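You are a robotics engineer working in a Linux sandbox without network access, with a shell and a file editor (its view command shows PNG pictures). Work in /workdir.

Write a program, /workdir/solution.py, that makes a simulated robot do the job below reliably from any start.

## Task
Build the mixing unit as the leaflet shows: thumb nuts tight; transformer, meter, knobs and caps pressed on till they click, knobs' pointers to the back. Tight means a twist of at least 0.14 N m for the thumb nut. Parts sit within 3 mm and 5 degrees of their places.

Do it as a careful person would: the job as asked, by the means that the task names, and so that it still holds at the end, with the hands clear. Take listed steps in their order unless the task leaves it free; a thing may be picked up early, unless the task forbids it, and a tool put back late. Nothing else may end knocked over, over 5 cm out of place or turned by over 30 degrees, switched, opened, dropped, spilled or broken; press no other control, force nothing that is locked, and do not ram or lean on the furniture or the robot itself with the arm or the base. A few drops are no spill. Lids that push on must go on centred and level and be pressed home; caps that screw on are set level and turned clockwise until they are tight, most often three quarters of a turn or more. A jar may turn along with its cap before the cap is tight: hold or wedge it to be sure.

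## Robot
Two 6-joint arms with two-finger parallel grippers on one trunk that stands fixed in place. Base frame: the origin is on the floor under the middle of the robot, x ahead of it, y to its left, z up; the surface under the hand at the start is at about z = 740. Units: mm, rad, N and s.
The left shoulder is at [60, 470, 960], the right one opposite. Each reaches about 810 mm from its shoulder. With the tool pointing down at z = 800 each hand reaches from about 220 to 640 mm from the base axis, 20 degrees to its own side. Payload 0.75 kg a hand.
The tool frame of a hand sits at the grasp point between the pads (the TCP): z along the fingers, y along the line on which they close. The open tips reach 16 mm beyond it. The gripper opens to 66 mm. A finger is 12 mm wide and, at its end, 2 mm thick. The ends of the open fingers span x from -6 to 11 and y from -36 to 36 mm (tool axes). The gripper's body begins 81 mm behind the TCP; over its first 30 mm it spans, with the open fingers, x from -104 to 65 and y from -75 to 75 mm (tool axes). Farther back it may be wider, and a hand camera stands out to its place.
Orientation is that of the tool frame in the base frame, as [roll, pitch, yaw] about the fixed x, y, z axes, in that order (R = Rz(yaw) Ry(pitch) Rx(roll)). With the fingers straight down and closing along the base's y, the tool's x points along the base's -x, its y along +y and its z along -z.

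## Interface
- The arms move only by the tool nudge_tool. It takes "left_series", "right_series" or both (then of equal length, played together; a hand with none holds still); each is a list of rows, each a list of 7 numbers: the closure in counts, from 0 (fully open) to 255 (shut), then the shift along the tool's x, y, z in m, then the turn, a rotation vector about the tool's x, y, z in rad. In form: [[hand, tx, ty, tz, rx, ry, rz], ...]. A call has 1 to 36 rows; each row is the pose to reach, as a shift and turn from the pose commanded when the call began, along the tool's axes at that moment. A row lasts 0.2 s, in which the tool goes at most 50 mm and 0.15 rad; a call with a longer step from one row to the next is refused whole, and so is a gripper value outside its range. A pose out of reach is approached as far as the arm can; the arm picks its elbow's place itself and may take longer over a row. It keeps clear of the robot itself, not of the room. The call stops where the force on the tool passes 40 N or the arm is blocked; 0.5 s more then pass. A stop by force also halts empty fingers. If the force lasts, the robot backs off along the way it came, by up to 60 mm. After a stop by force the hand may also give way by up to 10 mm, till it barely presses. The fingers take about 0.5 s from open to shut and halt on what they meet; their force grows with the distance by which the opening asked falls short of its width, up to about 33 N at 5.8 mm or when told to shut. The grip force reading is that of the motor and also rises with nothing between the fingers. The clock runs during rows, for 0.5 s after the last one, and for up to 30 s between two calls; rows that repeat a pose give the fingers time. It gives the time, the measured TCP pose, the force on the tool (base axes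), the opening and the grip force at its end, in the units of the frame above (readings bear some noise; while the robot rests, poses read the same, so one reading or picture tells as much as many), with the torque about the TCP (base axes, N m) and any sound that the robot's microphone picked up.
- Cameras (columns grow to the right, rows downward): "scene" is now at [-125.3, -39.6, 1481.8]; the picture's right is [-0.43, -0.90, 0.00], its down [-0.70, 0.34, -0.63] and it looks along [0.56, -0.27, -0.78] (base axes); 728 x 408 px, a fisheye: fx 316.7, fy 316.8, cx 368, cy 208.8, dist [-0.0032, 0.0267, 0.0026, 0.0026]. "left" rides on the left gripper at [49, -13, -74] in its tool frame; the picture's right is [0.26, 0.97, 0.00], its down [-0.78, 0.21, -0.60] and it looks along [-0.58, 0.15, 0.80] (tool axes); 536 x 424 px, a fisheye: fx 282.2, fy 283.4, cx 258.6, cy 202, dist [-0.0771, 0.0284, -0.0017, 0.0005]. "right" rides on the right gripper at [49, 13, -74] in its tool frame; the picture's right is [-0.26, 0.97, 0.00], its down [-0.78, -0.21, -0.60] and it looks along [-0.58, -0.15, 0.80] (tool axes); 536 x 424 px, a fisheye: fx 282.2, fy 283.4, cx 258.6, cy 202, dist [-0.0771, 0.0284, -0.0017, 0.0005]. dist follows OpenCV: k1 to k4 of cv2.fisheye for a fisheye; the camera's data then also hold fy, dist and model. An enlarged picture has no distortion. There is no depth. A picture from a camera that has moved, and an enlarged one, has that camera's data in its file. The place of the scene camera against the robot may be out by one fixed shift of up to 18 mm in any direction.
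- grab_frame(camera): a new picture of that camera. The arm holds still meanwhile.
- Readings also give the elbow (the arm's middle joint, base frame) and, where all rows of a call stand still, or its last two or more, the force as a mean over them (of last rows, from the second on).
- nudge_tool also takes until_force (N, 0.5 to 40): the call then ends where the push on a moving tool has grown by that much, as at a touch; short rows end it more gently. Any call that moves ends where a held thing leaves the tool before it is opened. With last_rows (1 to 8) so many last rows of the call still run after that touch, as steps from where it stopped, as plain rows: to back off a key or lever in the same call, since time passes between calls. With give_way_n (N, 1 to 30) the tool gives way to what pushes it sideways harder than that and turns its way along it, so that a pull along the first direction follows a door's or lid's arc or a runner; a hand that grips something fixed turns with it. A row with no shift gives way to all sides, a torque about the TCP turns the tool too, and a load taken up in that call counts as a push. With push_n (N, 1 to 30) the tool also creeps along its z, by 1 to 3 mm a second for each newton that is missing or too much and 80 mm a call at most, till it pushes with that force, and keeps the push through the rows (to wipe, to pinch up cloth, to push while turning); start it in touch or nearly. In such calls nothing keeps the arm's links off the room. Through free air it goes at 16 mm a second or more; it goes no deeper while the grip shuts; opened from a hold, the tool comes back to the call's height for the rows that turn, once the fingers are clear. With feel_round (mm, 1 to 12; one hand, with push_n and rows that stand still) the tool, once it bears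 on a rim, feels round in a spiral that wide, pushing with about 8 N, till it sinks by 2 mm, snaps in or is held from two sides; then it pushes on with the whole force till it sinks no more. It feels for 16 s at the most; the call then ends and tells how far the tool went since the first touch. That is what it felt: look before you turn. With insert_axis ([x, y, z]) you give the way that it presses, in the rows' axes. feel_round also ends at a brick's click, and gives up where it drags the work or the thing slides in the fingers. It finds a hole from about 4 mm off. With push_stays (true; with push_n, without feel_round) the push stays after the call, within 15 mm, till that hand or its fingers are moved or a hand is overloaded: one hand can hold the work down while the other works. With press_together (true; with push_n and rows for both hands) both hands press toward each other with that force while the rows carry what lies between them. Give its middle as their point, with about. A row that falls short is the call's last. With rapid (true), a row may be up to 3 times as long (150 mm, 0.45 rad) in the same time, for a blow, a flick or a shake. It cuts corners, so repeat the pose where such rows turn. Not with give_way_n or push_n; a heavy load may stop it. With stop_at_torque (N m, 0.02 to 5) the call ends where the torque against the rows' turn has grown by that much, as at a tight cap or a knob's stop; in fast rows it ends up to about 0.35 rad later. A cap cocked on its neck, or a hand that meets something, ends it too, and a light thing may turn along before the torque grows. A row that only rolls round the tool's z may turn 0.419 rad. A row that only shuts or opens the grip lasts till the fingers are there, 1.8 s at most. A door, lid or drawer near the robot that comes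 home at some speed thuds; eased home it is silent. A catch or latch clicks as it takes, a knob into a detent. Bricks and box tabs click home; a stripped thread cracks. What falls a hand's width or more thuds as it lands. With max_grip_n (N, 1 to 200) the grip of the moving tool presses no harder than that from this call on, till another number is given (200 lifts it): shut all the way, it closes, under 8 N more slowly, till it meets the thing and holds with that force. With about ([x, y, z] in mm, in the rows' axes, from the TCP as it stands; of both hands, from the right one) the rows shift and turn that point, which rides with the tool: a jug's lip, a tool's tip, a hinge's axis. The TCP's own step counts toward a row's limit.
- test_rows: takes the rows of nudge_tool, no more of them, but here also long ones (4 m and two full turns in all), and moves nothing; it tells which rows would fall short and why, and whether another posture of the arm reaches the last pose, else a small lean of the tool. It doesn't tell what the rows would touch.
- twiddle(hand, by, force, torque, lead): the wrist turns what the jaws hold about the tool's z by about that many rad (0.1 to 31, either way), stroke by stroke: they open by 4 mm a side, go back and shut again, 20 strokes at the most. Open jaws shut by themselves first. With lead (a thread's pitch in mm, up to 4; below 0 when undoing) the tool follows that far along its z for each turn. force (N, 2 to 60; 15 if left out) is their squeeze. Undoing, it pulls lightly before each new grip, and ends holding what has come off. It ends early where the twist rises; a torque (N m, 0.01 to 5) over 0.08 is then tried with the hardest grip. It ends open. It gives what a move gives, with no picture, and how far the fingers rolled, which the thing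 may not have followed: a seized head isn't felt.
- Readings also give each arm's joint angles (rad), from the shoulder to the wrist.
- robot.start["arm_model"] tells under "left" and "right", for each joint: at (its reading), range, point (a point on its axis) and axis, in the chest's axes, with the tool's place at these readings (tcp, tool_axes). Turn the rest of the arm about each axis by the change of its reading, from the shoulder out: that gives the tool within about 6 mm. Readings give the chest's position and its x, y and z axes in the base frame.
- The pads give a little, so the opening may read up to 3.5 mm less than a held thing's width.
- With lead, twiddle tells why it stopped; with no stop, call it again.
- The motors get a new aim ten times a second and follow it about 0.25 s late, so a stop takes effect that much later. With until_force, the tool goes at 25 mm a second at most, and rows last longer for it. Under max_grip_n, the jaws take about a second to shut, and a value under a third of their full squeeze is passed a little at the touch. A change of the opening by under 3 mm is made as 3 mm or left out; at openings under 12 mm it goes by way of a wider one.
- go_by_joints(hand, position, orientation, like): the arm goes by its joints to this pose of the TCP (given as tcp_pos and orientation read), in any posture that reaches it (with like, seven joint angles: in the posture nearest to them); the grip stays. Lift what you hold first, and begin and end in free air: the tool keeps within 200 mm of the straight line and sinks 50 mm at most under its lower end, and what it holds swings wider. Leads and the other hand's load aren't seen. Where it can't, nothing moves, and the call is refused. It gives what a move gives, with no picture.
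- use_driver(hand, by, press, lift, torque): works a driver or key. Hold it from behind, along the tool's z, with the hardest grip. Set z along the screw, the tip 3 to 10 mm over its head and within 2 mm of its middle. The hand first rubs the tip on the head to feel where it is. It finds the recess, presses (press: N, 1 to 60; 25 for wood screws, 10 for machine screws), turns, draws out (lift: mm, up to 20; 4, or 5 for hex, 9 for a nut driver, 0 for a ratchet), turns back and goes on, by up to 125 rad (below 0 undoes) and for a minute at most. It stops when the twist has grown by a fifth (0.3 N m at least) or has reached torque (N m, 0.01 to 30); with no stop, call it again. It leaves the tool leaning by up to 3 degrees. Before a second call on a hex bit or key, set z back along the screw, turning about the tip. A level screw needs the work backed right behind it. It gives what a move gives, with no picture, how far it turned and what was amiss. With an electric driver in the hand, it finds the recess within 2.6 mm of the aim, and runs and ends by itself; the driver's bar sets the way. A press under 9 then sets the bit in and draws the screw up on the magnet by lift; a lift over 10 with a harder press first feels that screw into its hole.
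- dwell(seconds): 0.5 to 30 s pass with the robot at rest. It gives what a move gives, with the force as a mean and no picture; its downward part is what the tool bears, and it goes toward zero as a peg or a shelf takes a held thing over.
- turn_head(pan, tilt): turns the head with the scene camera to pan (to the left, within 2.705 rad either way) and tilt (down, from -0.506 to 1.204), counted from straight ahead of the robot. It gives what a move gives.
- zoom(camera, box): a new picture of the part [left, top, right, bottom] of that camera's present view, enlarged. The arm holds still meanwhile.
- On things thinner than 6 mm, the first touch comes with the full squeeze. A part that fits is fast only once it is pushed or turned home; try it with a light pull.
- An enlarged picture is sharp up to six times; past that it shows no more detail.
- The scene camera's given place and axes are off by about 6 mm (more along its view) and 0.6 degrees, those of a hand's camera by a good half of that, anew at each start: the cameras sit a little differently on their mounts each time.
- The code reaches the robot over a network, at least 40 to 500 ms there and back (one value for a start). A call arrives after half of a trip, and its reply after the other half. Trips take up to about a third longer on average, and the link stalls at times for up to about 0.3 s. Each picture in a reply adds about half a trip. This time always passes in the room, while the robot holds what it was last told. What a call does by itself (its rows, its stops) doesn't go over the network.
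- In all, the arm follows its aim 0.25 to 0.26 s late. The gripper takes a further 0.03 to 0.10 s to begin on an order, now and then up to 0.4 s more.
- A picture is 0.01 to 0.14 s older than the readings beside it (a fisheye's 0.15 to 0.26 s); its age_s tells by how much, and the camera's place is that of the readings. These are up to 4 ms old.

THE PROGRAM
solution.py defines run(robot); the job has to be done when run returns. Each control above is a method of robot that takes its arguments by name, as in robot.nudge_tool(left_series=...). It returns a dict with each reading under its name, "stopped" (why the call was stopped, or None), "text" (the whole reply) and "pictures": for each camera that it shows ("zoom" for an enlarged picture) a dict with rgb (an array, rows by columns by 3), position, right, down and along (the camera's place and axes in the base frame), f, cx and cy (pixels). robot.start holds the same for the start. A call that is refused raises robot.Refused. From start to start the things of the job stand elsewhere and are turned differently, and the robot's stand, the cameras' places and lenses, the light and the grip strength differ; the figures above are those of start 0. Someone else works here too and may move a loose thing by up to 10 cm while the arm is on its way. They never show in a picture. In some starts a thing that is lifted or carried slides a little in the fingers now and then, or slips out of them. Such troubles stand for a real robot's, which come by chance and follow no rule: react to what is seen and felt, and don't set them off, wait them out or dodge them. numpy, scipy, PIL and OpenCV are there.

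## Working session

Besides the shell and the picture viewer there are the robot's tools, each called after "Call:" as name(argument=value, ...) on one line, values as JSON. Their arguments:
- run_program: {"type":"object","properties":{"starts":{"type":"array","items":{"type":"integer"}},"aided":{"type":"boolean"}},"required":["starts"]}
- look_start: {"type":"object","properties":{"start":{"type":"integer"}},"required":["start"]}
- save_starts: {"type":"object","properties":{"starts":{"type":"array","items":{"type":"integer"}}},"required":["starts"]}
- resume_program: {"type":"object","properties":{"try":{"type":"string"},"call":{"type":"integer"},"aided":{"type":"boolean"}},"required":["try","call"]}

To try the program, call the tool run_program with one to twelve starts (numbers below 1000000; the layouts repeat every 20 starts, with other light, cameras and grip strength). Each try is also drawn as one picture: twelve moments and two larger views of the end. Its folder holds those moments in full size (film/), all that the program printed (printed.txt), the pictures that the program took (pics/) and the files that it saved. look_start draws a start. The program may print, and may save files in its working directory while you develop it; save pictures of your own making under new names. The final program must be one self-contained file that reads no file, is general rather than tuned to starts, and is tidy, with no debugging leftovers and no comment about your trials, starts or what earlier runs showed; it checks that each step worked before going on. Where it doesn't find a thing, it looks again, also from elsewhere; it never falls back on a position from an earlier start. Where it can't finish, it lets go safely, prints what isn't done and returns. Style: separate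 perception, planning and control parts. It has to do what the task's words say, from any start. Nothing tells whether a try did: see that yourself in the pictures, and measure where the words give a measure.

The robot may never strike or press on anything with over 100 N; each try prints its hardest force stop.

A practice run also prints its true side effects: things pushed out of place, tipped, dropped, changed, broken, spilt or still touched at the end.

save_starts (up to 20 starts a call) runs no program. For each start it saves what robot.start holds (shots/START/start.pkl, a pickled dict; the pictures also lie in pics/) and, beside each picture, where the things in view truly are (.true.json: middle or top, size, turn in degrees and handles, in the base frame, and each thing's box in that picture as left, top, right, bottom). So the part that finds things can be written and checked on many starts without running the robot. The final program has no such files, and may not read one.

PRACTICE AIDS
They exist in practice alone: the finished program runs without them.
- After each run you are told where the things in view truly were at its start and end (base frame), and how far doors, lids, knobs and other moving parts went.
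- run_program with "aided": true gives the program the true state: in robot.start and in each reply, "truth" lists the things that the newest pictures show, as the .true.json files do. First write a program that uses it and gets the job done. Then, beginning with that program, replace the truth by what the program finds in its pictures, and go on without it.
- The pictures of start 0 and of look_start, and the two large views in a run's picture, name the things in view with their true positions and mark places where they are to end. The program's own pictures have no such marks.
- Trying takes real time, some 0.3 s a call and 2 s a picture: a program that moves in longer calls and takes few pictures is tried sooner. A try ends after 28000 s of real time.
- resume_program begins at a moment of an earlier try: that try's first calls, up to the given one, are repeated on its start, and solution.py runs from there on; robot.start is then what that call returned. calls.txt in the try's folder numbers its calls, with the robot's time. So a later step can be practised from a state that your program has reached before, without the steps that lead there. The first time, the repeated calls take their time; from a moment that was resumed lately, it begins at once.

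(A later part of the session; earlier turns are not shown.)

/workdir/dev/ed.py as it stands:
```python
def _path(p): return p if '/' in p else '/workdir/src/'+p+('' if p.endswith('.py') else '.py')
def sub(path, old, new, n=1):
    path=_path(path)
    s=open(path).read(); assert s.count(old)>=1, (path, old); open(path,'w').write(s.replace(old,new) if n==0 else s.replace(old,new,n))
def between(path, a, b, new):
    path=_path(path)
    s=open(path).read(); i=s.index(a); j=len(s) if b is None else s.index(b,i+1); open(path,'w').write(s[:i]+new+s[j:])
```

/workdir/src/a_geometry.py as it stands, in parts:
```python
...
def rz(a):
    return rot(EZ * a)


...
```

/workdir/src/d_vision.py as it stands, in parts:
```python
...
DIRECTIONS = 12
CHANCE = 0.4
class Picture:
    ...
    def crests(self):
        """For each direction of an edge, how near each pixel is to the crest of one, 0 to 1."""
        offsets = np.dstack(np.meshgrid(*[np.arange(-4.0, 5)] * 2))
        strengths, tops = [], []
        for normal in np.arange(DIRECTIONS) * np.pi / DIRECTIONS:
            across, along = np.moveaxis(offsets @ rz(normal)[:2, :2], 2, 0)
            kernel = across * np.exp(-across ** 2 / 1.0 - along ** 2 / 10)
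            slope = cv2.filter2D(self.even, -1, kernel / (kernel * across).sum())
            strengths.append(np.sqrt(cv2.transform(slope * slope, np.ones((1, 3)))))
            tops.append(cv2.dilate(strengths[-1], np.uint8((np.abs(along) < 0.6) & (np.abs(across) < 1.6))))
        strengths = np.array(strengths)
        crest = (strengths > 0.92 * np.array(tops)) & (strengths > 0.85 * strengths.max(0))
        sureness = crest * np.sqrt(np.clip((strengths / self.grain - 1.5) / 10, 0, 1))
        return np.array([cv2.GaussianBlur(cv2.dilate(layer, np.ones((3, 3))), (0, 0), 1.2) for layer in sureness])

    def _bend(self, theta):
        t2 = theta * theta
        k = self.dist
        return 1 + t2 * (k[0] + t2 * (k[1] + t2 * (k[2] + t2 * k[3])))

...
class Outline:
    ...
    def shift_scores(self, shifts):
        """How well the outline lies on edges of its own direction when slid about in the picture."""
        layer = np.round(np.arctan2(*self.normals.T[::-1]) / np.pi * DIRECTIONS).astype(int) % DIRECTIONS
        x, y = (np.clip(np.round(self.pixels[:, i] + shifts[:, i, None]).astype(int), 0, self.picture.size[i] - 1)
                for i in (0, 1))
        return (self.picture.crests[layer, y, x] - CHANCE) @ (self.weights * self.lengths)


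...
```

Call:
run_program(starts=[220,222,225,226,231,232,235,236,237,238,239], aided=true)

```text
start 220: the program ran to its end; ended at 2544 s after 1387 calls; force stops 0; side effects: none; picture: runs/043_start220/film.png
truly, at the start (base frame, mm): circuit board middle [534.0, -43.0, 771.0], turned -90.0 degrees; mixing unit panel middle [529.0, -648.0, 766.0], turned -90.0 degrees; copper transformer middle [417.0, -36.0, 760.0], turned 88.0 degrees; level meter middle [297.0, 103.0, 757.0], turned -176.0 degrees; gain knob middle [349.0, -784.0, 756.0], turned -118.0 degrees; fader cap middle [309.0, -694.0, 755.0], turned 131.0 degrees; thumb nut middle [348.0, 78.0, 754.0], turned 77.0 degrees; gain knob middle [350.0, -646.0, 756.0], turned -29.0 degrees; fader cap middle [340.0, -536.0, 755.0], turned -75.0 degrees; thumb nut middle [318.0, -101.0, 754.0], turned -154.0 degrees; gain knob middle [306.0, -810.0, 750.0], turned 0.0 degrees; fader cap middle [416.0, -798.0, 752.0], turned -160.0 degrees; thumb nut middle [405.0, 90.0, 754.0], turned -175.0 degrees; gain knob middle [391.0, -692.0, 756.0], turned 2.0 degrees; fader cap middle [297.0, -589.0, 755.0], turned -91.0 degrees; thumb nut middle [375.0, 37.0, 754.0], turned 69.0 degrees
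truly, at the end (base frame, mm): circuit board middle [455.0, -352.0, 783.0], turned -88.0 degrees; mixing unit panel middle [456.0, -351.0, 809.0], turned -88.0 degrees; level meter middle [485.0, -425.0, 779.0], turned -87.0 degrees; gain knob middle [474.0, -271.0, 804.0], turned -88.0 degrees; fader cap middle [406.0, -273.0, 803.0], turned -87.0 degrees; thumb nut middle [536.0, -465.0, 801.0], turned 17.0 degrees; gain knob middle [475.0, -307.0, 804.0], turned -87.0 degrees; fader cap middle [423.0, -309.0, 803.0], turned -88.0 degrees; thumb nut middle [528.0, -231.0, 801.0], turned 165.0 degrees; gain knob middle [476.0, -343.0, 804.0], turned -89.0 degrees; fader cap middle [402.0, -345.0, 803.0], turned -86.0 degrees; thumb nut middle [374.0, -237.0, 801.0], turned 158.0 degrees; gain knob middle [478.0, -379.0, 804.0], turned -88.0 degrees; fader cap middle [420.0, -381.0, 803.0], turned -88.0 degrees; thumb nut middle [382.0, -471.0, 801.0], turned -10.0 degrees; master knob middle [417.0, -427.0, 804.0], turned -88.0 degrees
truly, parts that move: teal mailer front wall turns from 90 (shut) to 0 (open) degrees: 0 at the start, 0 to 0 on the way, 0 at the end; teal mailer left front ear turns from 90 (shut) to 0 (open) degrees: -0 at the start, -0 to -0 on the way, -0 at the end

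start 222: the program ran to its end; ended at 776 s after 448 calls; force stops 0; side effects: none; picture: runs/043_start222/film.png
truly, at the start (base frame, mm): circuit board middle [584.0, 57.0, 771.0], turned -90.0 degrees; mixing unit panel middle [579.0, -548.0, 766.0], turned -90.0 degrees; copper transformer middle [362.0, 188.0, 760.0], turned 95.0 degrees; level meter middle [452.0, 191.0, 760.0], turned 114.0 degrees; gain knob middle [441.0, -554.0, 756.0], turned 96.0 degrees; fader cap middle [321.0, -633.0, 747.0], turned -160.0 degrees; thumb nut middle [373.0, 36.0, 754.0], turned 95.0 degrees; gain knob middle [344.0, -518.0, 756.0], turned -84.0 degrees; fader cap middle [410.0, -662.0, 755.0], turned 123.0 degrees; thumb nut middle [348.0, 114.0, 754.0], turned 90.0 degrees; gain knob middle [460.0, -674.0, 756.0], turned 43.0 degrees; fader cap middle [406.0, -489.0, 755.0], turned -76.0 degrees; thumb nut middle [426.0, 79.0, 754.0], turned -131.0 degrees; gain knob middle [399.0, -602.0, 756.0], turned -163.0 degrees; thumb nut middle [360.0, -16.0, 754.0], turned -178.0 degrees; master knob middle [429.0, -16.0, 756.0], turned -143.0 degrees
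truly, at the end (base frame, mm): circuit board middle [447.0, -247.0, 783.0], turned -91.0 degrees; mixing unit panel middle [579.0, -548.0, 766.0], turned -90.0 degrees; copper transformer middle [362.0, 188.0, 760.0], turned 95.0 degrees; level meter middle [389.0, -69.0, 760.0], turned -32.0 degrees; fader cap middle [321.0, -633.0, 747.0], turned -160.0 degrees; thumb nut middle [373.0, 36.0, 754.0], turned 95.0 degrees; fader cap middle [410.0, -662.0, 755.0], turned 123.0 degrees; thumb nut middle [348.0, 114.0, 754.0], turned 90.0 degrees; gain knob middle [460.0, -674.0, 756.0], turned 43.0 degrees; thumb nut middle [426.0, 79.0, 754.0], turned -131.0 degrees; gain knob middle [399.0, -602.0, 756.0], turned -163.0 degrees; thumb nut middle [360.0, -16.0, 754.0], turned -178.0 degrees; master knob middle [429.0, -16.0, 756.0], turned -143.0 degrees
truly, parts that move: teal mailer left front ear turns from 90 (shut) to 0 (open) degrees: -0 at the start, -0 to -0 on the way, -0 at the end; teal mailer front wall turns from 90 (shut) to 0 (open) degrees: 0 at the start, 0 to 0 on the way, 0 at the end; teal mailer right front ear turns from 90 (shut) to 0 (open) degrees: -0 at the start, -0 to -0 on the way, -0 at the end
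Trouble: the board is not where it was.
Trouble: there is no free way for the arm.
Trouble: the fingers did not close on the meter as they should.
Trouble: the fingers did not close on the meter as they should.
Trouble: the fingers did not close on the meter as they should.
Trouble: the fingers did not close on the meter as they should.
Trouble: the fingers did not close on the meter as they should.
Not done: the meter at [ 28. -74.] and the 16 steps after it.

start 225: the program ran to its end; ended at 337 s after 199 calls; force stops 0; side effects: none; picture: runs/043_start225/film.png
truly, at the start (base frame, mm): circuit board middle [584.0, 107.0, 771.0], turned -90.0 degrees; mixing unit panel middle [579.0, -498.0, 766.0], turned -90.0 degrees; copper transformer middle [385.0, 194.0, 760.0], turned 180.0 degrees; level meter middle [435.0, 218.0, 760.0], turned -9.0 degrees; gain knob middle [446.0, -540.0, 756.0], turned 177.0 degrees; fader cap middle [457.0, -504.0, 755.0], turned -122.0 degrees; thumb nut middle [391.0, 238.0, 754.0], turned 170.0 degrees; gain knob middle [453.0, -400.0, 756.0], turned 80.0 degrees; fader cap middle [401.0, -652.0, 747.0], turned 51.0 degrees; thumb nut middle [380.0, 29.0, 754.0], turned -28.0 degrees; gain knob middle [352.0, -625.0, 756.0], turned -73.0 degrees; fader cap middle [398.0, -438.0, 755.0], turned -86.0 degrees; thumb nut middle [351.0, 233.0, 754.0], turned -6.0 degrees; gain knob middle [343.0, -565.0, 756.0], turned -171.0 degrees; fader cap middle [377.0, -490.0, 755.0], turned -14.0 degrees; thumb nut middle [350.0, 75.0, 754.0], turned -57.0 degrees
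truly, at the end (base frame, mm): circuit board middle [562.0, 150.0, 771.0], turned -91.0 degrees; mixing unit panel middle [579.0, -498.0, 766.0], turned -90.0 degrees; copper transformer middle [385.0, 194.0, 760.0], turned 180.0 degrees; level meter middle [435.0, 218.0, 760.0], turned -9.0 degrees; thumb nut middle [390.0, 238.0, 754.0], turned 170.0 degrees; fader cap middle [401.0, -652.0, 747.0], turned 51.0 degrees; thumb nut middle [380.0, 29.0, 754.0], turned -28.0 degrees; gain knob middle [352.0, -625.0, 756.0], turned -73.0 degrees; thumb nut middle [351.0, 233.0, 754.0], turned -6.0 degrees; gain knob middle [343.0, -565.0, 756.0], turned -171.0 degrees; fader cap middle [377.0, -490.0, 755.0], turned -14.0 degrees; thumb nut middle [350.0, 75.0, 754.0], turned -57.0 degrees; master knob middle [485.0, -30.0, 756.0], turned 166.0 degrees
Trouble: the board is not where it was.
Trouble: the board is out of reach.
Trouble: the board is out of reach.
Trouble: the board is out of reach.
Trouble: the board is out of reach.
Trouble: the board is out of reach.
Not done: the board and the 17 steps after it.

start 226: the program ran to its end; ended at 2252 s after 1483 calls; force stops 1, the hardest at 56 N; side effects: none; picture: runs/043_start226/film.png
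truly, at the start (base frame, mm): circuit board middle [534.0, -43.0, 771.0], turned -90.0 degrees; mixing unit panel middle [529.0, -648.0, 766.0], turned -90.0 degrees; copper transformer middle [296.0, -14.0, 760.0], turned 95.0 degrees; level meter middle [445.0, 99.0, 758.0], turned -153.0 degrees; gain knob middle [270.0, -790.0, 750.0], turned 113.0 degrees; fader cap middle [379.0, -658.0, 755.0], turned -107.0 degrees; thumb nut middle [424.0, -54.0, 754.0], turned 115.0 degrees; gain knob middle [389.0, -533.0, 756.0], turned -98.0 degrees; fader cap middle [404.0, -776.0, 755.0], turned 10.0 degrees; thumb nut middle [510.0, 103.0, 750.0], turned 178.0 degrees; gain knob middle [303.0, -677.0, 756.0], turned 69.0 degrees; fader cap middle [384.0, -727.0, 755.0], turned -124.0 degrees; thumb nut middle [372.0, -57.0, 754.0], turned -65.0 degrees; gain knob middle [340.0, -604.0, 756.0], turned -128.0 degrees; fader cap middle [294.0, -544.0, 755.0], turned 129.0 degrees; thumb nut middle [381.0, 52.0, 754.0], turned 46.0 degrees
truly, at the end (base frame, mm): circuit board middle [465.0, -344.0, 783.0], turned -90.0 degrees; mixing unit panel middle [466.0, -345.0, 809.0], turned -90.0 degrees; level meter middle [493.0, -418.0, 779.0], turned -89.0 degrees; thumb nut middle [388.0, -227.0, 801.0], turned 150.0 degrees; fader cap middle [413.0, -336.0, 803.0], turned -89.0 degrees; fader cap middle [429.0, -372.0, 803.0], turned 91.0 degrees; master knob middle [425.0, -418.0, 804.0], turned -90.0 degrees
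truly, parts that move: teal mailer front wall turns from 90 (shut) to 0 (open) degrees: 0 at the start, 0 to 0 on the way, 0 at the end; teal mailer left front ear turns from 90 (shut) to 0 (open) degrees: -0 at the start, -0 to -0 on the way, -0 at the end
Trouble: the hand was stopped on its way.

start 231: the program did not end by itself; ended at 221 s after 126 calls; force stops 0; side effects: none; picture: runs/043_start231/film.png
truly, at the start (base frame, mm): circuit board middle [484.0, 107.0, 771.0], turned -90.0 degrees; mixing unit panel middle [479.0, -498.0, 766.0], turned -90.0 degrees; copper transformer middle [371.0, 195.0, 760.0], turned 11.0 degrees; level meter middle [372.0, 119.0, 760.0], turned -35.0 degrees; gain knob middle [265.0, -655.0, 750.0], turned -174.0 degrees; fader cap middle [306.0, -643.0, 754.0], turned 40.0 degrees; thumb nut middle [414.0, 251.0, 749.0], turned 55.0 degrees; gain knob middle [346.0, -572.0, 756.0], turned 150.0 degrees; fader cap middle [312.0, -506.0, 755.0], turned -111.0 degrees; thumb nut middle [323.0, 103.0, 754.0], turned -12.0 degrees; gain knob middle [269.0, -558.0, 756.0], turned 170.0 degrees; fader cap middle [264.0, -596.0, 755.0], turned -107.0 degrees; thumb nut middle [293.0, 176.0, 754.0], turned -54.0 degrees; gain knob middle [264.0, -511.0, 756.0], turned -114.0 degrees; fader cap middle [349.0, -469.0, 755.0], turned -107.0 degrees; thumb nut middle [300.0, 259.0, 750.0], turned 8.0 degrees
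truly, at the end (base frame, mm): circuit board middle [484.0, 107.0, 771.0], turned -90.0 degrees; mixing unit panel middle [479.0, -498.0, 766.0], turned -90.0 degrees; copper transformer middle [371.0, 195.0, 760.0], turned 11.0 degrees; level meter middle [372.0, 119.0, 760.0], turned -35.0 degrees; gain knob middle [265.0, -655.0, 750.0], turned -174.0 degrees; fader cap middle [306.0, -643.0, 754.0], turned 40.0 degrees; thumb nut middle [414.0, 251.0, 749.0], turned 55.0 degrees; gain knob middle [346.0, -572.0, 756.0], turned 150.0 degrees; thumb nut middle [323.0, 103.0, 754.0], turned -12.0 degrees; gain knob middle [269.0, -558.0, 756.0], turned 170.0 degrees; fader cap middle [264.0, -596.0, 755.0], turned -107.0 degrees; thumb nut middle [293.0, 176.0, 754.0], turned -54.0 degrees; thumb nut middle [300.0, 259.0, 750.0], turned 8.0 degrees; master knob middle [359.0, -19.0, 756.0], turned 125.0 degrees

start 232: the program ran to its end; ended at 2469 s after 1374 calls; force stops 0; side effects: none; picture: runs/043_start232/film.png
truly, at the start (base frame, mm): circuit board middle [534.0, -43.0, 771.0], turned -90.0 degrees; mixing unit panel middle [529.0, -648.0, 766.0], turned -90.0 degrees; copper transformer middle [376.0, -49.0, 760.0], turned -139.0 degrees; level meter middle [445.0, 100.0, 758.0], turned -35.0 degrees; gain knob middle [350.0, -753.0, 756.0], turned -108.0 degrees; fader cap middle [345.0, -636.0, 755.0], turned -98.0 degrees; thumb nut middle [293.0, 7.0, 754.0], turned -152.0 degrees; gain knob middle [338.0, -703.0, 756.0], turned 74.0 degrees; fader cap middle [341.0, -594.0, 755.0], turned 62.0 degrees; thumb nut middle [359.0, 104.0, 750.0], turned 169.0 degrees; gain knob middle [384.0, -568.0, 756.0],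 turned 93.0 degrees; fader cap middle [402.0, -660.0, 755.0], turned 130.0 degrees; thumb nut middle [429.0, -12.0, 754.0], turned 68.0 degrees; gain knob middle [303.0, -560.0, 756.0], turned -72.0 degrees; fader cap middle [282.0, -659.0, 753.0], turned 79.0 degrees; thumb nut middle [300.0, 49.0, 754.0], turned 6.0 degrees
truly, at the end (base frame, mm): circuit board middle [447.0, -346.0, 783.0], turned -89.0 degrees; mixing unit panel middle [448.0, -347.0, 809.0], turned -89.0 degrees; level meter middle [477.0, -420.0, 779.0], turned -88.0 degrees; gain knob middle [467.0, -266.0, 804.0], turned -89.0 degrees; fader cap middle [399.0, -267.0, 803.0], turned -88.0 degrees; thumb nut middle [522.0, -227.0, 801.0], turned -47.0 degrees; gain knob middle [468.0, -302.0, 804.0], turned -89.0 degrees; fader cap middle [416.0, -303.0, 803.0], turned 92.0 degrees; thumb nut middle [368.0, -231.0, 801.0], turned 30.0 degrees; gain knob middle [469.0, -338.0, 804.0], turned -90.0 degrees; fader cap middle [395.0, -339.0, 803.0], turned 92.0 degrees; thumb nut middle [527.0, -461.0, 801.0], turned 22.0 degrees; gain knob middle [470.0, -374.0, 804.0], turned -88.0 degrees; fader cap middle [412.0, -375.0, 803.0], turned 91.0 degrees; thumb nut middle [373.0, -465.0, 801.0], turned -59.0 degrees; master knob middle [409.0, -421.0, 804.0], turned -89.0 degrees

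start 235: the program ran to its end; ended at 2548 s after 1619 calls; force stops 0; side effects: none; picture: runs/043_start235/film.png
truly, at the start (base frame, mm): circuit board middle [534.0, 157.0, 771.0], turned -90.0 degrees; mixing unit panel middle [529.0, -448.0, 766.0], turned -90.0 degrees; copper transformer middle [408.0, 110.0, 760.0], turned -108.0 degrees; level meter middle [341.0, 338.0, 752.0], turned 75.0 degrees; gain knob middle [397.0, -519.0, 756.0], turned -39.0 degrees; fader cap middle [354.0, -556.0, 755.0], turned -56.0 degrees; thumb nut middle [306.0, 110.0, 754.0], turned 148.0 degrees; gain knob middle [362.0, -333.0, 756.0], turned 29.0 degrees; fader cap middle [369.0, -383.0, 755.0], turned 38.0 degrees; thumb nut middle [383.0, 172.0, 754.0], turned -14.0 degrees; gain knob middle [307.0, -584.0, 756.0], turned -21.0 degrees; fader cap middle [358.0, -513.0, 755.0], turned -81.0 degrees; thumb nut middle [359.0, 280.0, 754.0], turned 99.0 degrees; gain knob middle [414.0, -388.0, 756.0], turned 163.0 degrees; fader cap middle [301.0, -367.0, 755.0], turned 147.0 degrees; thumb nut middle [440.0, 303.0, 750.0], turned -3.0 degrees
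truly, at the end (base frame, mm): circuit board middle [465.0, -151.0, 783.0], turned -88.0 degrees; mixing unit panel middle [465.0, -150.0, 809.0], turned -88.0 degrees; level meter middle [496.0, -224.0, 779.0], turned -88.0 degrees; thumb nut middle [537.0, -31.0, 801.0], turned 102.0 degrees; fader cap middle [412.0, -146.0, 803.0], turned -87.0 degrees; thumb nut middle [547.0, -265.0, 801.0], turned 34.0 degrees; fader cap middle [430.0, -181.0, 803.0], turned 93.0 degrees; thumb nut middle [384.0, -37.0, 801.0], turned 164.0 degrees; master knob middle [428.0, -227.0, 804.0], turned -87.0 degrees
truly, parts that move: teal mailer front wall turns from 90 (shut) to 0 (open) degrees: 0 at the start, 0 to 0 on the way, 0 at the end; teal mailer left front ear turns from 90 (shut) to 0 (open) degrees: -0 at the start, -0 to -0 on the way, -0 at the end
Trouble: the thumb nut is not where it was.

start 236: the program ran to its end; ended at 2998 s after 1589 calls; force stops 0; side effects: none; picture: runs/043_start236/film.png
truly, at the start (base frame, mm): circuit board middle [584.0, 57.0, 771.0], turned -90.0 degrees; mixing unit panel middle [579.0, -548.0, 766.0], turned -90.0 degrees; copper transformer middle [423.0, 184.0, 760.0], turned -52.0 degrees; level meter middle [478.0, 189.0, 760.0], turned -9.0 degrees; gain knob middle [423.0, -577.0, 756.0], turned 14.0 degrees; fader cap middle [396.0, -630.0, 755.0], turned -79.0 degrees; thumb nut middle [359.0, 158.0, 754.0], turned 131.0 degrees; gain knob middle [439.0, -433.0, 756.0], turned -98.0 degrees; fader cap middle [323.0, -554.0, 747.0], turned -36.0 degrees; thumb nut middle [340.0, 36.0, 754.0], turned 125.0 degrees; gain knob middle [454.0, -656.0, 756.0], turned 95.0 degrees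; fader cap middle [377.0, -707.0, 747.0], turned -113.0 degrees; thumb nut middle [412.0, 39.0, 754.0], turned 31.0 degrees; gain knob middle [375.0, -568.0, 756.0], turned -135.0 degrees; fader cap middle [354.0, -433.0, 755.0], turned -128.0 degrees; thumb nut middle [483.0, 70.0, 754.0], turned 95.0 degrees
truly, at the end (base frame, mm): circuit board middle [491.0, -246.0, 783.0], turned -85.0 degrees; mixing unit panel middle [492.0, -245.0, 809.0], turned -85.0 degrees; level meter middle [526.0, -317.0, 779.0], turned -83.0 degrees; fader cap middle [438.0, -170.0, 803.0], turned -85.0 degrees; thumb nut middle [404.0, -136.0, 801.0], turned 134.0 degrees; fader cap middle [458.0, -205.0, 803.0], turned 96.0 degrees; thumb nut middle [558.0, -122.0, 801.0], turned 82.0 degrees; fader cap middle [439.0, -243.0, 803.0], turned 96.0 degrees; thumb nut middle [425.0, -369.0, 801.0], turned -2.0 degrees; fader cap middle [458.0, -277.0, 803.0], turned -84.0 degrees; thumb nut middle [579.0, -355.0, 801.0], turned 52.0 degrees; master knob middle [458.0, -323.0, 804.0], turned -85.0 degrees
Trouble: something was moved during the calibration.

start 237: the program ran to its end; ended at 2561 s after 1507 calls; force stops 0; side effects: none; picture: runs/043_start237/film.png
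truly, at the start (base frame, mm): circuit board middle [534.0, -43.0, 771.0], turned -90.0 degrees; mixing unit panel middle [529.0, -648.0, 766.0], turned -90.0 degrees; copper transformer middle [294.0, -41.0, 760.0], turned -47.0 degrees; level meter middle [342.0, 78.0, 760.0], turned 105.0 degrees; gain knob middle [348.0, -625.0, 756.0], turned -21.0 degrees; fader cap middle [325.0, -580.0, 755.0], turned -3.0 degrees; thumb nut middle [299.0, 31.0, 754.0], turned 126.0 degrees; gain knob middle [399.0, -600.0, 756.0], turned -179.0 degrees; fader cap middle [408.0, -737.0, 755.0], turned -57.0 degrees; thumb nut middle [406.0, -45.0, 754.0], turned 30.0 degrees; gain knob middle [297.0, -718.0, 756.0], turned 13.0 degrees; fader cap middle [398.0, -785.0, 755.0], turned -127.0 degrees; thumb nut middle [334.0, -80.0, 754.0], turned 90.0 degrees; gain knob middle [293.0, -537.0, 756.0], turned -139.0 degrees; fader cap middle [376.0, -537.0, 755.0], turned 16.0 degrees; thumb nut middle [377.0, -96.0, 754.0], turned -118.0 degrees
truly, at the end (base frame, mm): circuit board middle [468.0, -343.0, 783.0], turned -89.0 degrees; mixing unit panel middle [469.0, -344.0, 809.0], turned -89.0 degrees; copper transformer middle [526.0, -317.0, 774.0], turned -76.0 degrees; level meter middle [497.0, -417.0, 779.0], turned -89.0 degrees; thumb nut middle [390.0, -226.0, 801.0], turned 85.0 degrees; thumb nut middle [546.0, -459.0, 801.0], turned -23.0 degrees; fader cap middle [416.0, -336.0, 803.0], turned -89.0 degrees; fader cap middle [432.0, -372.0, 803.0], turned 92.0 degrees; thumb nut middle [392.0, -460.0, 801.0], turned -158.0 degrees; master knob middle [429.0, -418.0, 804.0], turned -90.0 degrees
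truly, parts that move: teal mailer front wall turns from 90 (shut) to 0 (open) degrees: 0 at the start, 0 to 0 on the way, 0 at the end; teal mailer left front ear turns from 90 (shut) to 0 (open) degrees: -0 at the start, -0 to -0 on the way, -0 at the end; teal mailer right front ear turns from 90 (shut) to 0 (open) degrees: -0 at the start, -0 to -0 on the way, -0 at the end
Trouble: something was moved during the calibration.
Trouble: the panel has turned in the fingers.

start 238: the program ran to its end; ended at 2867 s after 1481 calls; force stops 0; side effects: none; picture: runs/043_start238/film.png
truly, at the start (base frame, mm): circuit board middle [534.0, 57.0, 771.0], turned -90.0 degrees; mixing unit panel middle [529.0, -548.0, 766.0], turned -90.0 degrees; copper transformer middle [391.0, 186.0, 760.0], turned -108.0 degrees; level meter middle [310.0, -19.0, 760.0], turned -173.0 degrees; gain knob middle [368.0, -659.0, 756.0], turned 95.0 degrees; fader cap middle [341.0, -500.0, 755.0], turned 97.0 degrees; thumb nut middle [401.0, 72.0, 754.0], turned -35.0 degrees; gain knob middle [311.0, -466.0, 756.0], turned 159.0 degrees; fader cap middle [352.0, -571.0, 755.0], turned 23.0 degrees; thumb nut middle [350.0, 39.0, 754.0], turned 51.0 degrees; gain knob middle [306.0, -520.0, 756.0], turned -91.0 degrees; fader cap middle [377.0, -448.0, 755.0], turned -19.0 degrees; thumb nut middle [325.0, 204.0, 750.0], turned 173.0 degrees; gain knob middle [305.0, -674.0, 756.0], turned 167.0 degrees; fader cap middle [294.0, -601.0, 755.0], turned -36.0 degrees; thumb nut middle [468.0, 203.0, 750.0], turned -2.0 degrees
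truly, at the end (base frame, mm): circuit board middle [459.0, -255.0, 783.0], turned -89.0 degrees; mixing unit panel middle [460.0, -255.0, 809.0], turned -89.0 degrees; level meter middle [489.0, -328.0, 779.0], turned -88.0 degrees; gain knob middle [479.0, -174.0, 804.0], turned -88.0 degrees; fader cap middle [412.0, -176.0, 803.0], turned 92.0 degrees; gain knob middle [480.0, -210.0, 804.0], turned -90.0 degrees; fader cap middle [428.0, -211.0, 803.0], turned 92.0 degrees; thumb nut middle [534.0, -136.0, 801.0], turned 8.0 degrees; gain knob middle [481.0, -246.0, 804.0], turned -89.0 degrees; fader cap middle [407.0, -248.0, 803.0], turned -87.0 degrees; thumb nut middle [539.0, -370.0, 801.0], turned -46.0 degrees; gain knob middle [482.0, -282.0, 804.0], turned -88.0 degrees; fader cap middle [424.0, -284.0, 803.0], turned 91.0 degrees; thumb nut middle [380.0, -139.0, 801.0], turned 62.0 degrees; master knob middle [421.0, -330.0, 804.0], turned -90.0 degrees
truly, parts that move: teal mailer front wall turns from 90 (shut) to 0 (open) degrees: 0 at the start, 0 to 0 on the way, 0 at the end

start 239: the program did not end by itself; ended at 12 s after 11 calls; force stops 0; side effects: none; picture: runs/043_start239/film.png
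truly, at the start (base frame, mm): circuit board middle [534.0, 107.0, 771.0], turned -90.0 degrees; mixing unit panel middle [529.0, -498.0, 766.0], turned -90.0 degrees; copper transformer middle [305.0, 48.0, 760.0], turned 118.0 degrees; level meter middle [312.0, 249.0, 758.0], turned 160.0 degrees; gain knob middle [332.0, -616.0, 756.0], turned -147.0 degrees; fader cap middle [417.0, -648.0, 752.0], turned 6.0 degrees; thumb nut middle [416.0, 124.0, 754.0], turned 170.0 degrees; gain knob middle [379.0, -501.0, 756.0], turned 86.0 degrees; fader cap middle [398.0, -569.0, 755.0], turned 40.0 degrees; thumb nut middle [512.0, 240.0, 754.0], turned 124.0 degrees; gain knob middle [267.0, -516.0, 750.0], turned -92.0 degrees; fader cap middle [349.0, -558.0, 755.0], turned 114.0 degrees; thumb nut middle [357.0, 88.0, 754.0], turned -179.0 degrees; gain knob middle [296.0, -461.0, 756.0], turned -60.0 degrees; fader cap middle [296.0, -406.0, 755.0], turned 84.0 degrees; thumb nut middle [332.0, 194.0, 754.0], turned -44.0 degrees
truly, at the end (base frame, mm): circuit board middle [534.0, 107.0, 771.0], turned -90.0 degrees; mixing unit panel middle [529.0, -498.0, 766.0], turned -90.0 degrees; copper transformer middle [305.0, 48.0, 760.0], turned 118.0 degrees; level meter middle [312.0, 249.0, 758.0], turned 160.0 degrees; gain knob middle [332.0, -616.0, 756.0], turned -147.0 degrees; fader cap middle [417.0, -648.0, 752.0], turned 6.0 degrees; thumb nut middle [416.0, 124.0, 754.0], turned 170.0 degrees; fader cap middle [398.0, -569.0, 755.0], turned 40.0 degrees; thumb nut middle [512.0, 240.0, 754.0], turned 124.0 degrees; gain knob middle [267.0, -516.0, 750.0], turned -92.0 degrees; fader cap middle [349.0, -558.0, 755.0], turned 114.0 degrees; thumb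 nut middle [357.0, 88.0, 754.0], turned -179.0 degrees; gain knob middle [296.0, -461.0, 756.0], turned -60.0 degrees; fader cap middle [296.0, -406.0, 755.0], turned 84.0 degrees; thumb nut middle [332.0, 194.0, 754.0], turned -44.0 degrees; master knob middle [446.0, -33.0, 756.0], turned -4.0 degrees
```

```bash
cd /workdir; for s in 231 239; do echo "== $s"; ls runs/043_start$s; tail -12 runs/043_start$s/printed.txt | cut -c1-200; tail -5 runs/043_start$s/out.txt | cut -c1-200; tail -3 runs/043_start$s/calls.txt; done
```

```text
== 231
calls.txt
film
film.png
out.txt
pics
printed.txt
s0.ck
solution.py
[71 202s] STEP 1 the right hand's calibration
[82 216s] mount 0.8951930691984394 [ 1.06 -1.67 -3.03 -2.26 12.7  -2.94]
[126 260s]    refound case 0.78 [-0.    0.    0.01  0.02 -0.02 -0.06]
[126 261s]    refound board 0.84 [-0.   -0.   -0.01  0.02  0.02  0.08]
[126 263s]    refound panel 0.98 [ 0.01 -0.   -0.    0.05 -0.06  0.  ]
124 219.7 s zoom
125 220.0 s zoom
126 220.3 s zoom
== 239
calls.txt
film
film.png
out.txt
pics
printed.txt
solution.py
9 11.2 s zoom
10 11.4 s zoom
11 11.5 s zoom
```

```bash
cd /workdir && for s in 220 222 225 226 231 232 235 236 237 238 239; do echo $s $(stat -c %y runs/043_start$s/solution.py | cut -c12-19) $(stat -c %y runs/043_start$s/out.txt | cut -c12-19) $(stat -c %y runs/043_start$s/film.png | cut -c12-19); done; dmesg 2>/dev/null | tail -5; cat /sys/fs/cgroup/memory.events /sys/fs/cgroup/memory.max /sys/fs/cgroup/memory.peak 2>/dev/null; free -m; df -h /workdir /tmp | cat; du -sh runs; ps aux --sort=-rss | head -5 | cut -c1-150
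```

```text
220 14:50:45 15:33:23 00:00:00
222 14:50:45 15:04:31 00:00:00
225 14:51:08 14:59:39 00:00:00
226 14:51:09 15:30:44 00:00:00
231 14:50:44 14:55:08 00:00:00
232 14:51:35 15:35:33 00:00:00
235 14:50:44 15:34:54 00:00:00
236 14:51:09 15:40:23 00:00:00
237 14:51:35 15:37:34 00:00:00
238 14:51:09 15:37:31 00:00:00
239 14:51:36 14:51:38 00:00:00
               total        used        free      shared  buff/cache   available
Mem:            3987         334        3701          13         151        3653
Swap:              0           0           0
Filesystem      Size  Used Avail Use% Mounted on
/dev/vda        252G   11G   71G  13% /
/dev/vda        252G   11G   71G  13% /
8.6G	runs
USER       PID %CPU %MEM    VSZ   RSS TTY      STAT START   TIME COMMAND
root         1  0.4  0.3  67340 15028 ?        S<Ll 04:35   3:14 /process_api --firecracker-init --addr 0.0.0.0:2024 --max-ws-buffer-size 32768 --bloc
agent    13458  0.0  0.1   7112  4236 ?        R    16:02   0:00 ps aux --sort=-rss
agent      444  0.0  0.0   6136  3652 ?        Ss   04:35   0:01 bash /dev/fd/3
```

```bash
cd /workdir && grep -n "\.even\|crests" src/*.py | cut -c1-140; python3 - <<'E'
exec(open('/workdir/dev/ed.py').read())
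between('d_vision','        offsets = np.dstack(np.meshgrid(*[np.arange(-4.0, 5)] * 2))','    def _bend(','''        offsets = np.dstack(np.meshgrid(*[np.arange(-4.0, 5)] * 2))
        strengths, windows, layers = [], [], []
        for normal in np.arange(DIRECTIONS) * np.pi / DIRECTIONS:
            across, along = np.moveaxis(offsets @ rz(normal)[:2, :2], 2, 0)
            kernel = across * np.exp(-across ** 2 / 1.0 - along ** 2 / 10)
            slope = cv2.filter2D(self.even, -1, kernel / (kernel * across).sum())
            strengths.append(np.sqrt(cv2.transform(slope * slope, np.ones((1, 3)))))
            windows.append(np.uint8((np.abs(along) < 0.6) & (np.abs(across) < 1.6)))
        strongest = reduce(np.maximum, strengths)
        for strength, window in zip(strengths, windows):
            crest = (strength > 0.92 * cv2.dilate(strength, window)) & (strength > 0.85 * strongest)
            sureness = crest * np.sqrt(np.clip((strength / self.grain - 1.5) / 10, 0, 1))
            layers.append(np.uint8(255 * cv2.GaussianBlur(cv2.dilate(sureness, np.ones((3, 3))), (0, 0), 1.2) + 0.5))
        return np.array(layers)

''')
sub('d_vision','how near each pixel is to the crest of one, 0 to 1.','how near each pixel is to the crest of one, 0 to 255.')
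sub('d_vision','(self.picture.crests[layer, y, x] - CHANCE)','(self.picture.crests[layer, y, x] / 255 - CHANCE)')
E
sed -n 1,30p src/a_geometry.py
```

```text
src/d_vision.py:23:        self.even = np.sqrt(self.tone + 10) * 20
src/d_vision.py:24:        slope = np.linalg.norm(self.even[::4, 2::4] - self.even[::4, :-2:4], axis=2) / 2
src/d_vision.py:28:    def crests(self):
src/d_vision.py:35:            slope = cv2.filter2D(self.even, -1, kernel / (kernel * across).sum())
src/d_vision.py:178:        return (self.picture.crests[layer, y, x] - CHANCE) @ (self.weights * self.lengths)
src/j_parts.py:76:        view = picture.sample(pixels, picture.even)
import copy
import heapq
from collections import namedtuple
from contextlib import suppress
from functools import cached_property, partial
from itertools import chain, islice

import cv2
import numpy as np
from scipy.spatial import ConvexHull
from scipy.spatial.transform import Rotation

# =====================================================================================
# Geometry. Lengths are in mm, angles in rad, poses are 4 x 4 matrices.
# =====================================================================================

EX, EY, EZ = np.eye(3)
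DEG = np.pi / 180


def pose(R=np.eye(3), p=(0, 0, 0)):
    T = np.eye(4)
    T[:3, :3] = R
    T[:3, 3] = p
    return T


def inv(T):
    return pose(T[:3, :3].T, -T[:3, :3].T @ T[:3, 3])
```

```bash
cd /workdir && grep -v "settle\|withheld" runs/043_start222/out.txt | awk -F'[][ ]' '$2>=126' | cut -c1-170 | grep -v "refound\|parts \[\|case needs" | head -70
```

```text
[126 352s]    shove [0. 0. 0.] 83 [ 2.59 -0.16 -0.75  0.14 -5.83 -1.27] [5.6, 1.0, -1.6]
[127 354s]    shove [-0.57  0.04  0.17] 72 [  5.59  -0.5    2.09   7.12 -13.9   -0.58] [6.7, 1.7, -0.9]
[128 356s]    shove [-1.8   0.15 -0.3 ] 72 [  6.    -1.29   3.29  12.2  -15.96  -1.47] [9.3, 1.6, -1.0]
[129 358s]    shove [-3.12  0.43 -1.  ] 72 [  5.5   -2.36   2.41  12.29 -13.    -1.51] [8.7, 0.9, -0.6]
[130 361s]    shove [-4.33  0.95 -1.  ] 71 [ 4.42 -1.14  2.15 14.03 -8.93 -6.78] [8.9, 0.3, -0.3]
[131 363s]    shove [-5.3  1.2 -1. ] 70 [  1.06   0.49  -0.46  13.52   1.16 -14.82] [10.5, 1.7, -0.6]
[132 365s]    shove [-5.54  1.09 -0.9 ] 65 [  4.5    0.55   1.1   20.5   -5.95 -15.2 ] [10.2, 0.9, -0.8]
[133 367s]    shove [-6.53  0.97 -1.  ] 63 [  2.14   1.88  -0.03  20.24   2.1  -19.2 ] [10.9, 1.3, -0.2]
[134 369s]    shove [-7.    0.55 -0.99] 60 [  1.29   1.44   0.43  15.73   0.15 -20.87] [11.0, 1.8, -0.4]
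[135 370s]    shove [-7.28  0.24 -1.  ] 55 [  2.9    1.03  -0.15  12.44   3.17 -19.15] [9.2, -0.2, -1.5]
[136 372s]    shove [-7.92  0.01 -0.97] 52 [  3.     0.33   0.34  13.47   3.13 -19.47] [10.3, 0.3, -1.5]
[137 375s]    shove [-8.58 -0.06 -1.  ] 49 [ -0.19   0.72   0.87  11.93   7.16 -20.35] [11.0, 1.8, -0.2]
[138 377s]    shove [-8.54 -0.22 -1.  ] 43 [  1.31  -0.2    0.75  14.71   5.06 -22.34] [9.2, -0.2, -0.2]
[139 379s]    shove [-8.83 -0.18 -1.  ] 38 [ -0.59   0.26   0.64  14.1    5.04 -24.55] [9.6, -0.8, -0.4]
[140 381s]    shove [-8.7  -0.23 -1.  ] 31 [  0.43   1.81  -0.06  15.54   5.01 -26.03] [10.4, 0.9, -0.2]
[141 383s]    shove [-8.79 -0.63 -0.99] 26 [  0.99  -0.88  -0.76  10.2    7.99 -24.28] [11.4, 2.0, -1.0]
[142 385s]    shove [-9.01 -0.44 -0.82] 21 [ -0.09   0.75   0.22  12.68   4.96 -26.98] [8.2, 0.3, -0.4]
[143 387s]    shove [-8.99 -0.6  -0.87] 15 [  1.31  -0.25  -0.17  12.55   7.9  -25.07] [9.9, 1.4, -1.1]
[144 389s]    shove [-9.28 -0.55 -0.83] 10 [ -0.4    1.09   0.82  10.91   6.94 -25.96] [10.5, 1.0, -0.5]
[145 391s]    shove [-9.19 -0.79 -1.  ] 4 [  0.15  -1.01   1.3   10.78   6.87 -26.07] [7.7, -0.4, -0.3]
[148 395s]     sight case [0.75] 998 [-2.18  3.67  0.04 -0.46  4.16  2.34]
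[148 395s] grip 1.5464250232162058 32.0000000001834
[153 401s]     sight board [0.2, 0.24] 1030 [-23.1  -16.51 -13.44  -4.18  15.75  66.31]
[153 401s] TROUBLE the board is not where it was
[161 464s] grip 0.3014740094772785 12.000000000539135
[165 476s]     sight board [0.77] 1025 [ 0.16  0.41  0.07  1.3   1.32 -0.1 ]
[167 478s]     at grip [ 0.32 -0.05  1.49 -2.62  2.45 -2.12]
[170 482s]     hold 0.75 [ 0.06 -0.16  0.06 -3.59 -0.01 -1.39] 15.3
[172 485s]     hold 0.75 [-0.09  0.02  0.07  0.18  1.06 -0.28] 15.3
[174 489s]     hold 0.73 [ 0.14  0.04 -0.09  0.34  1.08  0.23] 15.3
[174 489s]     sight case [0.77] 247 [-0.01 -0.   -0.39  0.7   4.05  0.14]
[176 492s]     hold 0.76 [-0.02 -0.02 -0.06  0.52 -0.72 -0.6 ] 15.3
[176 492s]     sight case [0.86] 446 [-0.2   0.42  0.32  1.46  5.55  0.07]
[184 501s]     hold 0.75 [ -0.17   0.05  -0.04  -9.26 -25.46  -0.02] 15.3
[184 501s]    dip (0, 0) [ -0.64  -0.2    3.29   7.38 -15.32   0.08] [-0.3, 0.1, -2.9]
[186 510s]     hold 0.75 [ 0.09 -0.08  0.   10.78 14.97 -4.47] 15.3
[186 510s]    sunk [-0.06 -0.05  0.1   0.43 -3.41  5.15] [-0.1, -0.4, -1.8]
[188 512s] CHECKPOINT s2 call 188
[188 512s] STEP 3 the meter at [ 28. -74.]
[195 522s]     view left ('meter', 0.87, 100, array([456.6, 189.9, 759. ]), 91, 5, 0)
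[200 530s]     view left ('meter', 0.95, 232, array([455.7, 189.1, 760. ]), 89, 124, 79)
[200 531s] relay meter left 5.89 [22, 20] [386.79 -55.29 762.  ] 6.123233995736766e-17
[205 538s]     track 0.9 [  0.41   1.49  -0.62 -19.97   2.81 -10.43]
[207 540s]     at grip [ 0.11  0.03  1.62 -2.22 -0.33  1.86]
[211 547s]     hold 0.85 [ -0.84  -0.02  -1.03 -86.25  -8.02  33.45] 31.6
[215 553s]     put [-4.35  2.62 -0.58 12.22  4.92 -1.94]
[223 562s]     view left ('meter', 0.88, 103, array([392.2, -66.4, 759.6]), 90, 27, 0)
[228 568s]     view left ('meter', 0.85, 101, array([391.9, -66.1, 760.7]), 91, 12, 0)
[232 573s]     view left ('meter', 0.93, 91, array([392.1, -66. , 759.9]), 90, 28, 0)
[236 577s]     view left ('thumb nut', 0.89, 82, array([364.2, -16.9, 756.4]), 0, 64, 120)
[236 577s] relay meter right 4.35 [10, 0] [409.37 -56.48 762.  ] 6.123233995736762e-17
[244 586s]     track 0.65 [ -1.26   0.22  -0.11  -6.92 -13.23  12.83]
[248 588s]     at grip [-0.54 -0.35 -0.75  4.5  -0.12  1.46]
[252 592s]     hold 0.87 [    1.86     0.06    -7.72 -3116.3      9.02    51.76] 31.6
[252 593s] TROUBLE there is no free way for the arm
[264 613s]     put [-1.72 -3.03 -1.67 -6.93  6.65 -0.11]
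[272 619s]     view right ('meter', 0.88, 212, array([393.5, -70.2, 759.3]), 90, 112, 73)
[272 620s] relay meter right 4.27 [7, 0] [406.63 -54.25 762.  ] 6.123233995736766e-17
[278 625s]     track 0.88 [  0.3    0.31  -0.84 -19.11 -20.63  -1.4 ]
[280 626s]     at grip [ 0.85  0.37 -0.43  3.39  4.55 -3.81]
[285 632s]     hold 0.89 [-0.36 -0.19 -0.33 50.42 -1.89 -0.07] 32.0
[289 637s]     put [-2.79  0.06 -1.5  -6.83  8.6   6.11]
[297 644s]     view right ('meter', 0.89, 214, array([393. , -67.1, 759.5]), 90, 113, 73)
[297 645s] relay meter right 4.27 [7, 0] [406.63 -54.25 762.  ] 6.123233995736766e-17
[303 650s]     track 0.87 [  0.21   0.18  -1.   -19.49 -21.63  -1.65]
[307 653s]     at grip [ 0.21 -0.01 -0.62  2.39 -1.51 -0.21]
[312 658s]     hold 0.89 [ 0.17 -0.27 -0.4  49.21 -0.55  3.21] 32.0
[316 663s]     put [ -2.92  -2.88  -1.46 -10.81  10.18   5.66]
[324 669s]     view right ('meter', 0.93, 229, array([393. , -69.8, 759.5]), 90, 123, 76)
[324 670s] relay meter right 4.07 [27, 50] [393.34 -68.21 751.04] 0.9702957262759965
```

```bash
cd /workdir && sed -i 's/from functools import cached_property, partial/from functools import cached_property, partial, reduce/' src/a_geometry.py; python3 dev/r19.py 043_start239; grep -v "settle\|withheld" runs/043_start222/out.txt | awk -F'[][ ]' '$2>324' | cut -c1-170 | grep -v "refound\|parts \[\|case needs" | head -34; ls runs/043_start222/ov | awk -F_ '$1>195' | tr '\n' ' '; sed -n 135,232p src/l_grips.py
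```

```text
0 10 MB peak 10 now
import 83 MB peak 83 now
map 234 MB peak 231 now
(728, 728, 3)
parts 249 MB peak 249 now
[330 676s]     track 0.79 [  0.4   -1.65  -0.38 -21.52 -29.36  -1.28]
[334 682s]     at grip [-0.13  4.34  5.23 -0.65 -7.35 22.99]
[334 682s]     shut 44.2 31.4
[336 686s] TROUBLE the fingers did not close on the meter as they should
[350 702s]     view right ('meter', 0.94, 232, array([393. , -70.2, 759.6]), 90, 130, 72)
[350 702s] relay meter right 4.07 [27, 50] [393.34 -68.21 751.04] 0.9702957262759965
[356 707s]     track 0.82 [  0.69  -1.54  -0.27 -25.49 -38.32  -1.99]
[360 711s]     at grip [ 0.23  4.27  5.53  1.82  2.54 24.79]
[360 711s]     shut 44.5 31.4
[362 713s] TROUBLE the fingers did not close on the meter as they should
[376 730s]     view right ('meter', 0.89, 216, array([393.1, -70.3, 759.3]), 90, 110, 78)
[376 730s] relay meter right 4.07 [27, 50] [393.34 -68.21 751.04] 0.9702957262759965
[382 736s]     track 0.88 [ 0.24 -1.14  0.86 -5.78 -7.97 -5.1 ]
[386 743s]     at grip [-0.24  4.49  4.17 -2.04 -1.15 21.52]
[386 743s]     shut 44.2 31.4
[388 747s] TROUBLE the fingers did not close on the meter as they should
[402 762s]     view right ('meter', 0.92, 228, array([392.9, -70. , 759.8]), 90, 126, 78)
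[402 763s] relay meter right 4.07 [27, 50] [393.34 -68.21 751.04] 0.9702957262759965
[408 769s]     track 0.87 [ 0.48 -1.65  0.66  1.    4.89 -1.16]
[412 777s]     at grip [-1.12  5.02  3.19 -3.39 -8.24 22.97]
[412 777s]     shut 44.2 31.4
[414 780s] TROUBLE the fingers did not close on the meter as they should
[428 797s]     view right ('meter', 0.92, 230, array([392.8, -70.3, 759.7]), 90, 132, 75)
[428 797s] relay meter right 4.07 [27, 50] [393.34 -68.21 751.04] 0.9702957262759965
[434 804s]     track 0.91 [ 0.76 -1.39  0.57 -2.73  3.9  -2.35]
[438 812s]     at grip [-0.38  3.52  4.96 -2.09 -3.15 23.27]
[438 812s]     shut 44.5 31.4
[440 815s] TROUBLE the fingers did not close on the meter as they should
[448 826s] END 3
0200_view.jpg 0205_track.jpg 0211_hold.jpg 0223_view.jpg 0228_view.jpg 0232_view.jpg 0236_view.jpg 0244_track.jpg 0252_hold.jpg 0272_view.jpg 0278_track.jpg 0285_hold.jpg 0297_view.jpg 0303_track.jpg 0312_hold.jpg 0324_view.jpg 0330_track.jpg 0350_view.jpg 0356_track.jpg 0376_view.jpg 0382_track.jpg 0402_view.jpg 0408_track.jpg 0428_view.jpg 0434_track.jpg 

def can_reach_in(arm, T, opening, obstacles):
    """Whether the open hand can come down to a pose."""
    poses = [shifted(T, way_up(T) * height) for height in (0, 12, HOVER)]
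    return (all(joint_room(arm, P) > 0 for P in poses)
            and all(finger_room(P, opening, obstacles, 3) > 2.2 and arm_room(arm, P, obstacles, 11) > 10 for P in poses))


def clear_above(T, opening, obstacles):
    """The pose over a grip at which the fingers are well clear of everything."""
    poses = [shifted(T, way_up(T) * height) for height in np.arange(HOVER, 90, 8)]
    return next((P for P in poses if finger_room(P, opening, obstacles) > 13), poses[-1])


def carries(arm, start, grips, goals, around_start, around_goal):
    """The grips and goals with which the arm can take a thing from its start and leave it, the best first.

    goals gives, for a grip, the poses at which the thing may be left and their costs.
    """
    options = []
    for grip in grips:
        taking = grip.cost + awkwardness(arm, (start @ grip.coming)[None])[0]
        if np.isfinite(taking):
            poses, costs = goals(grip)
            costs = costs + taking + awkwardness(arm, poses @ grip.G)
            options += [(costs[i], grip, poses[i]) for i in np.argsort(costs)[:60] if np.isfinite(costs[i])]
    for cost, grip, goal in sorted(options, key=lambda option: option[0]):
        if grip.opening is None:
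            grip.opening = next((grip.width + spare for spare in grip.spares
                                 if can_reach_in(arm, start @ grip.coming, grip.width + spare, around_start)), 0)
        if grip.opening and can_reach_in(arm, goal @ grip.G, grip.width + FINGER_GAP, around_goal):
            yield Plan(cost, arm.name, grip, goal)


def seat_goals(seat, period):
    """A seat in each of the turns that are as good."""
    poses = np.array([seat @ pose(rz(spin)) for spin in np.arange(0, 6.28, period or 20 * DEG)])
    return lambda grip: (poses, np.zeros(len(poses)))


def footprint(fixture, T):
    """Points that cover the underside of the case, the board or the panel."""
    a, b = np.array(fixture.size) / 2
    return apply(T, grid(np.linspace(-a, a, 19), np.linspace(-b, b, 27), [5]))


def free_spots(arm, mat, things, near):
    """Clear places on the mat in easy reach of an arm, with a cost that grows as they are cramped or far from a point."""
    points = apply(mat, grid(np.arange(-145, 150, 10), np.arange(-410, 420, 10), [0]))
    reach = np.linalg.norm((points - arm.shoulder)[:, :2], axis=1)
    points = points[(reach > 280) & (reach < 572)]
    room = np.min([shape.distance(apply(inv(T), points + EZ * 6)) for shape, T in things], 0)
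    costs = np.maximum(55 - room, 0) / 40 + np.linalg.norm(points - near, axis=1) / 250
    spots = []
    for i in np.argsort(costs):
        if len(spots) < 7 and room[i] > 26 and all(norm(points[i] - other) > 35 for other, _ in spots):
            spots.append((points[i], costs[i]))
    return spots


def stands(T):
    return T[2, 2] > 0.9


def resting_goals(kind, spots):
    """A part on free spots, in each of a grip's rests."""
    def goals(grip):
        poses, costs = [], []
        for R, cost in grip.rests:
            T = pose(R, -R @ kind.middle * (1, 1, 0) - EZ * (kind.skin @ R.T)[:, 2].min())
            for spot, cramp in spots:
                poses.append(pose(p=spot) @ YAWS @ T)
                costs.append(np.full(len(YAWS), cost + cramp))
        return np.concatenate(poses), np.concatenate(costs)
    return goals


YAWS = np.array([pose(rz(yaw)) for yaw in np.arange(0, 360, 24) * DEG])


def plan_view(arm, mount, point, obstacles, screens, side=None, distance=138.0, slant=32 * DEG, through=(14, 0, 16)):
    """A free pose from which the hand's camera sees a point at about this slant, from a given side or from any.

    It looks past the screens as far as that can be done.
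    """
    poses = np.array([view_pose(mount, point, distance, tool_axes(yaw, lean * DEG, yaw + aside * DEG), through)
                      for yaw in np.arange(0, 360, 20) * DEG for lean in (0, 12, 24, 36) for aside in (0, 60, -60, 180)])
    to_eye = unit(poses[:, :3, :3] @ mount[:3, 3] + poses[:, :3, 3] - point)
    if side is None:
        off = np.arccos(to_eye[:, 2]) - slant
    else:
        off = np.arccos(np.clip(to_eye @ (unit(side * (1, 1, 0)) * np.sin(slant) + EZ * np.cos(slant)), -1, 1))
    costs = 0.5 * awkwardness(arm, poses) + 6 * off ** 2
    for i in np.flatnonzero(np.isfinite(costs)):
        costs[i] += 0.25 * (13 - distance_to(screens, point + np.outer(np.arange(26, 110, 6), to_eye[i]), 13))
    return next((poses[i] for i in np.argsort(costs)
                 if np.isfinite(costs[i]) and is_free(arm, poses[i], 50, obstacles, 15)), None)
```

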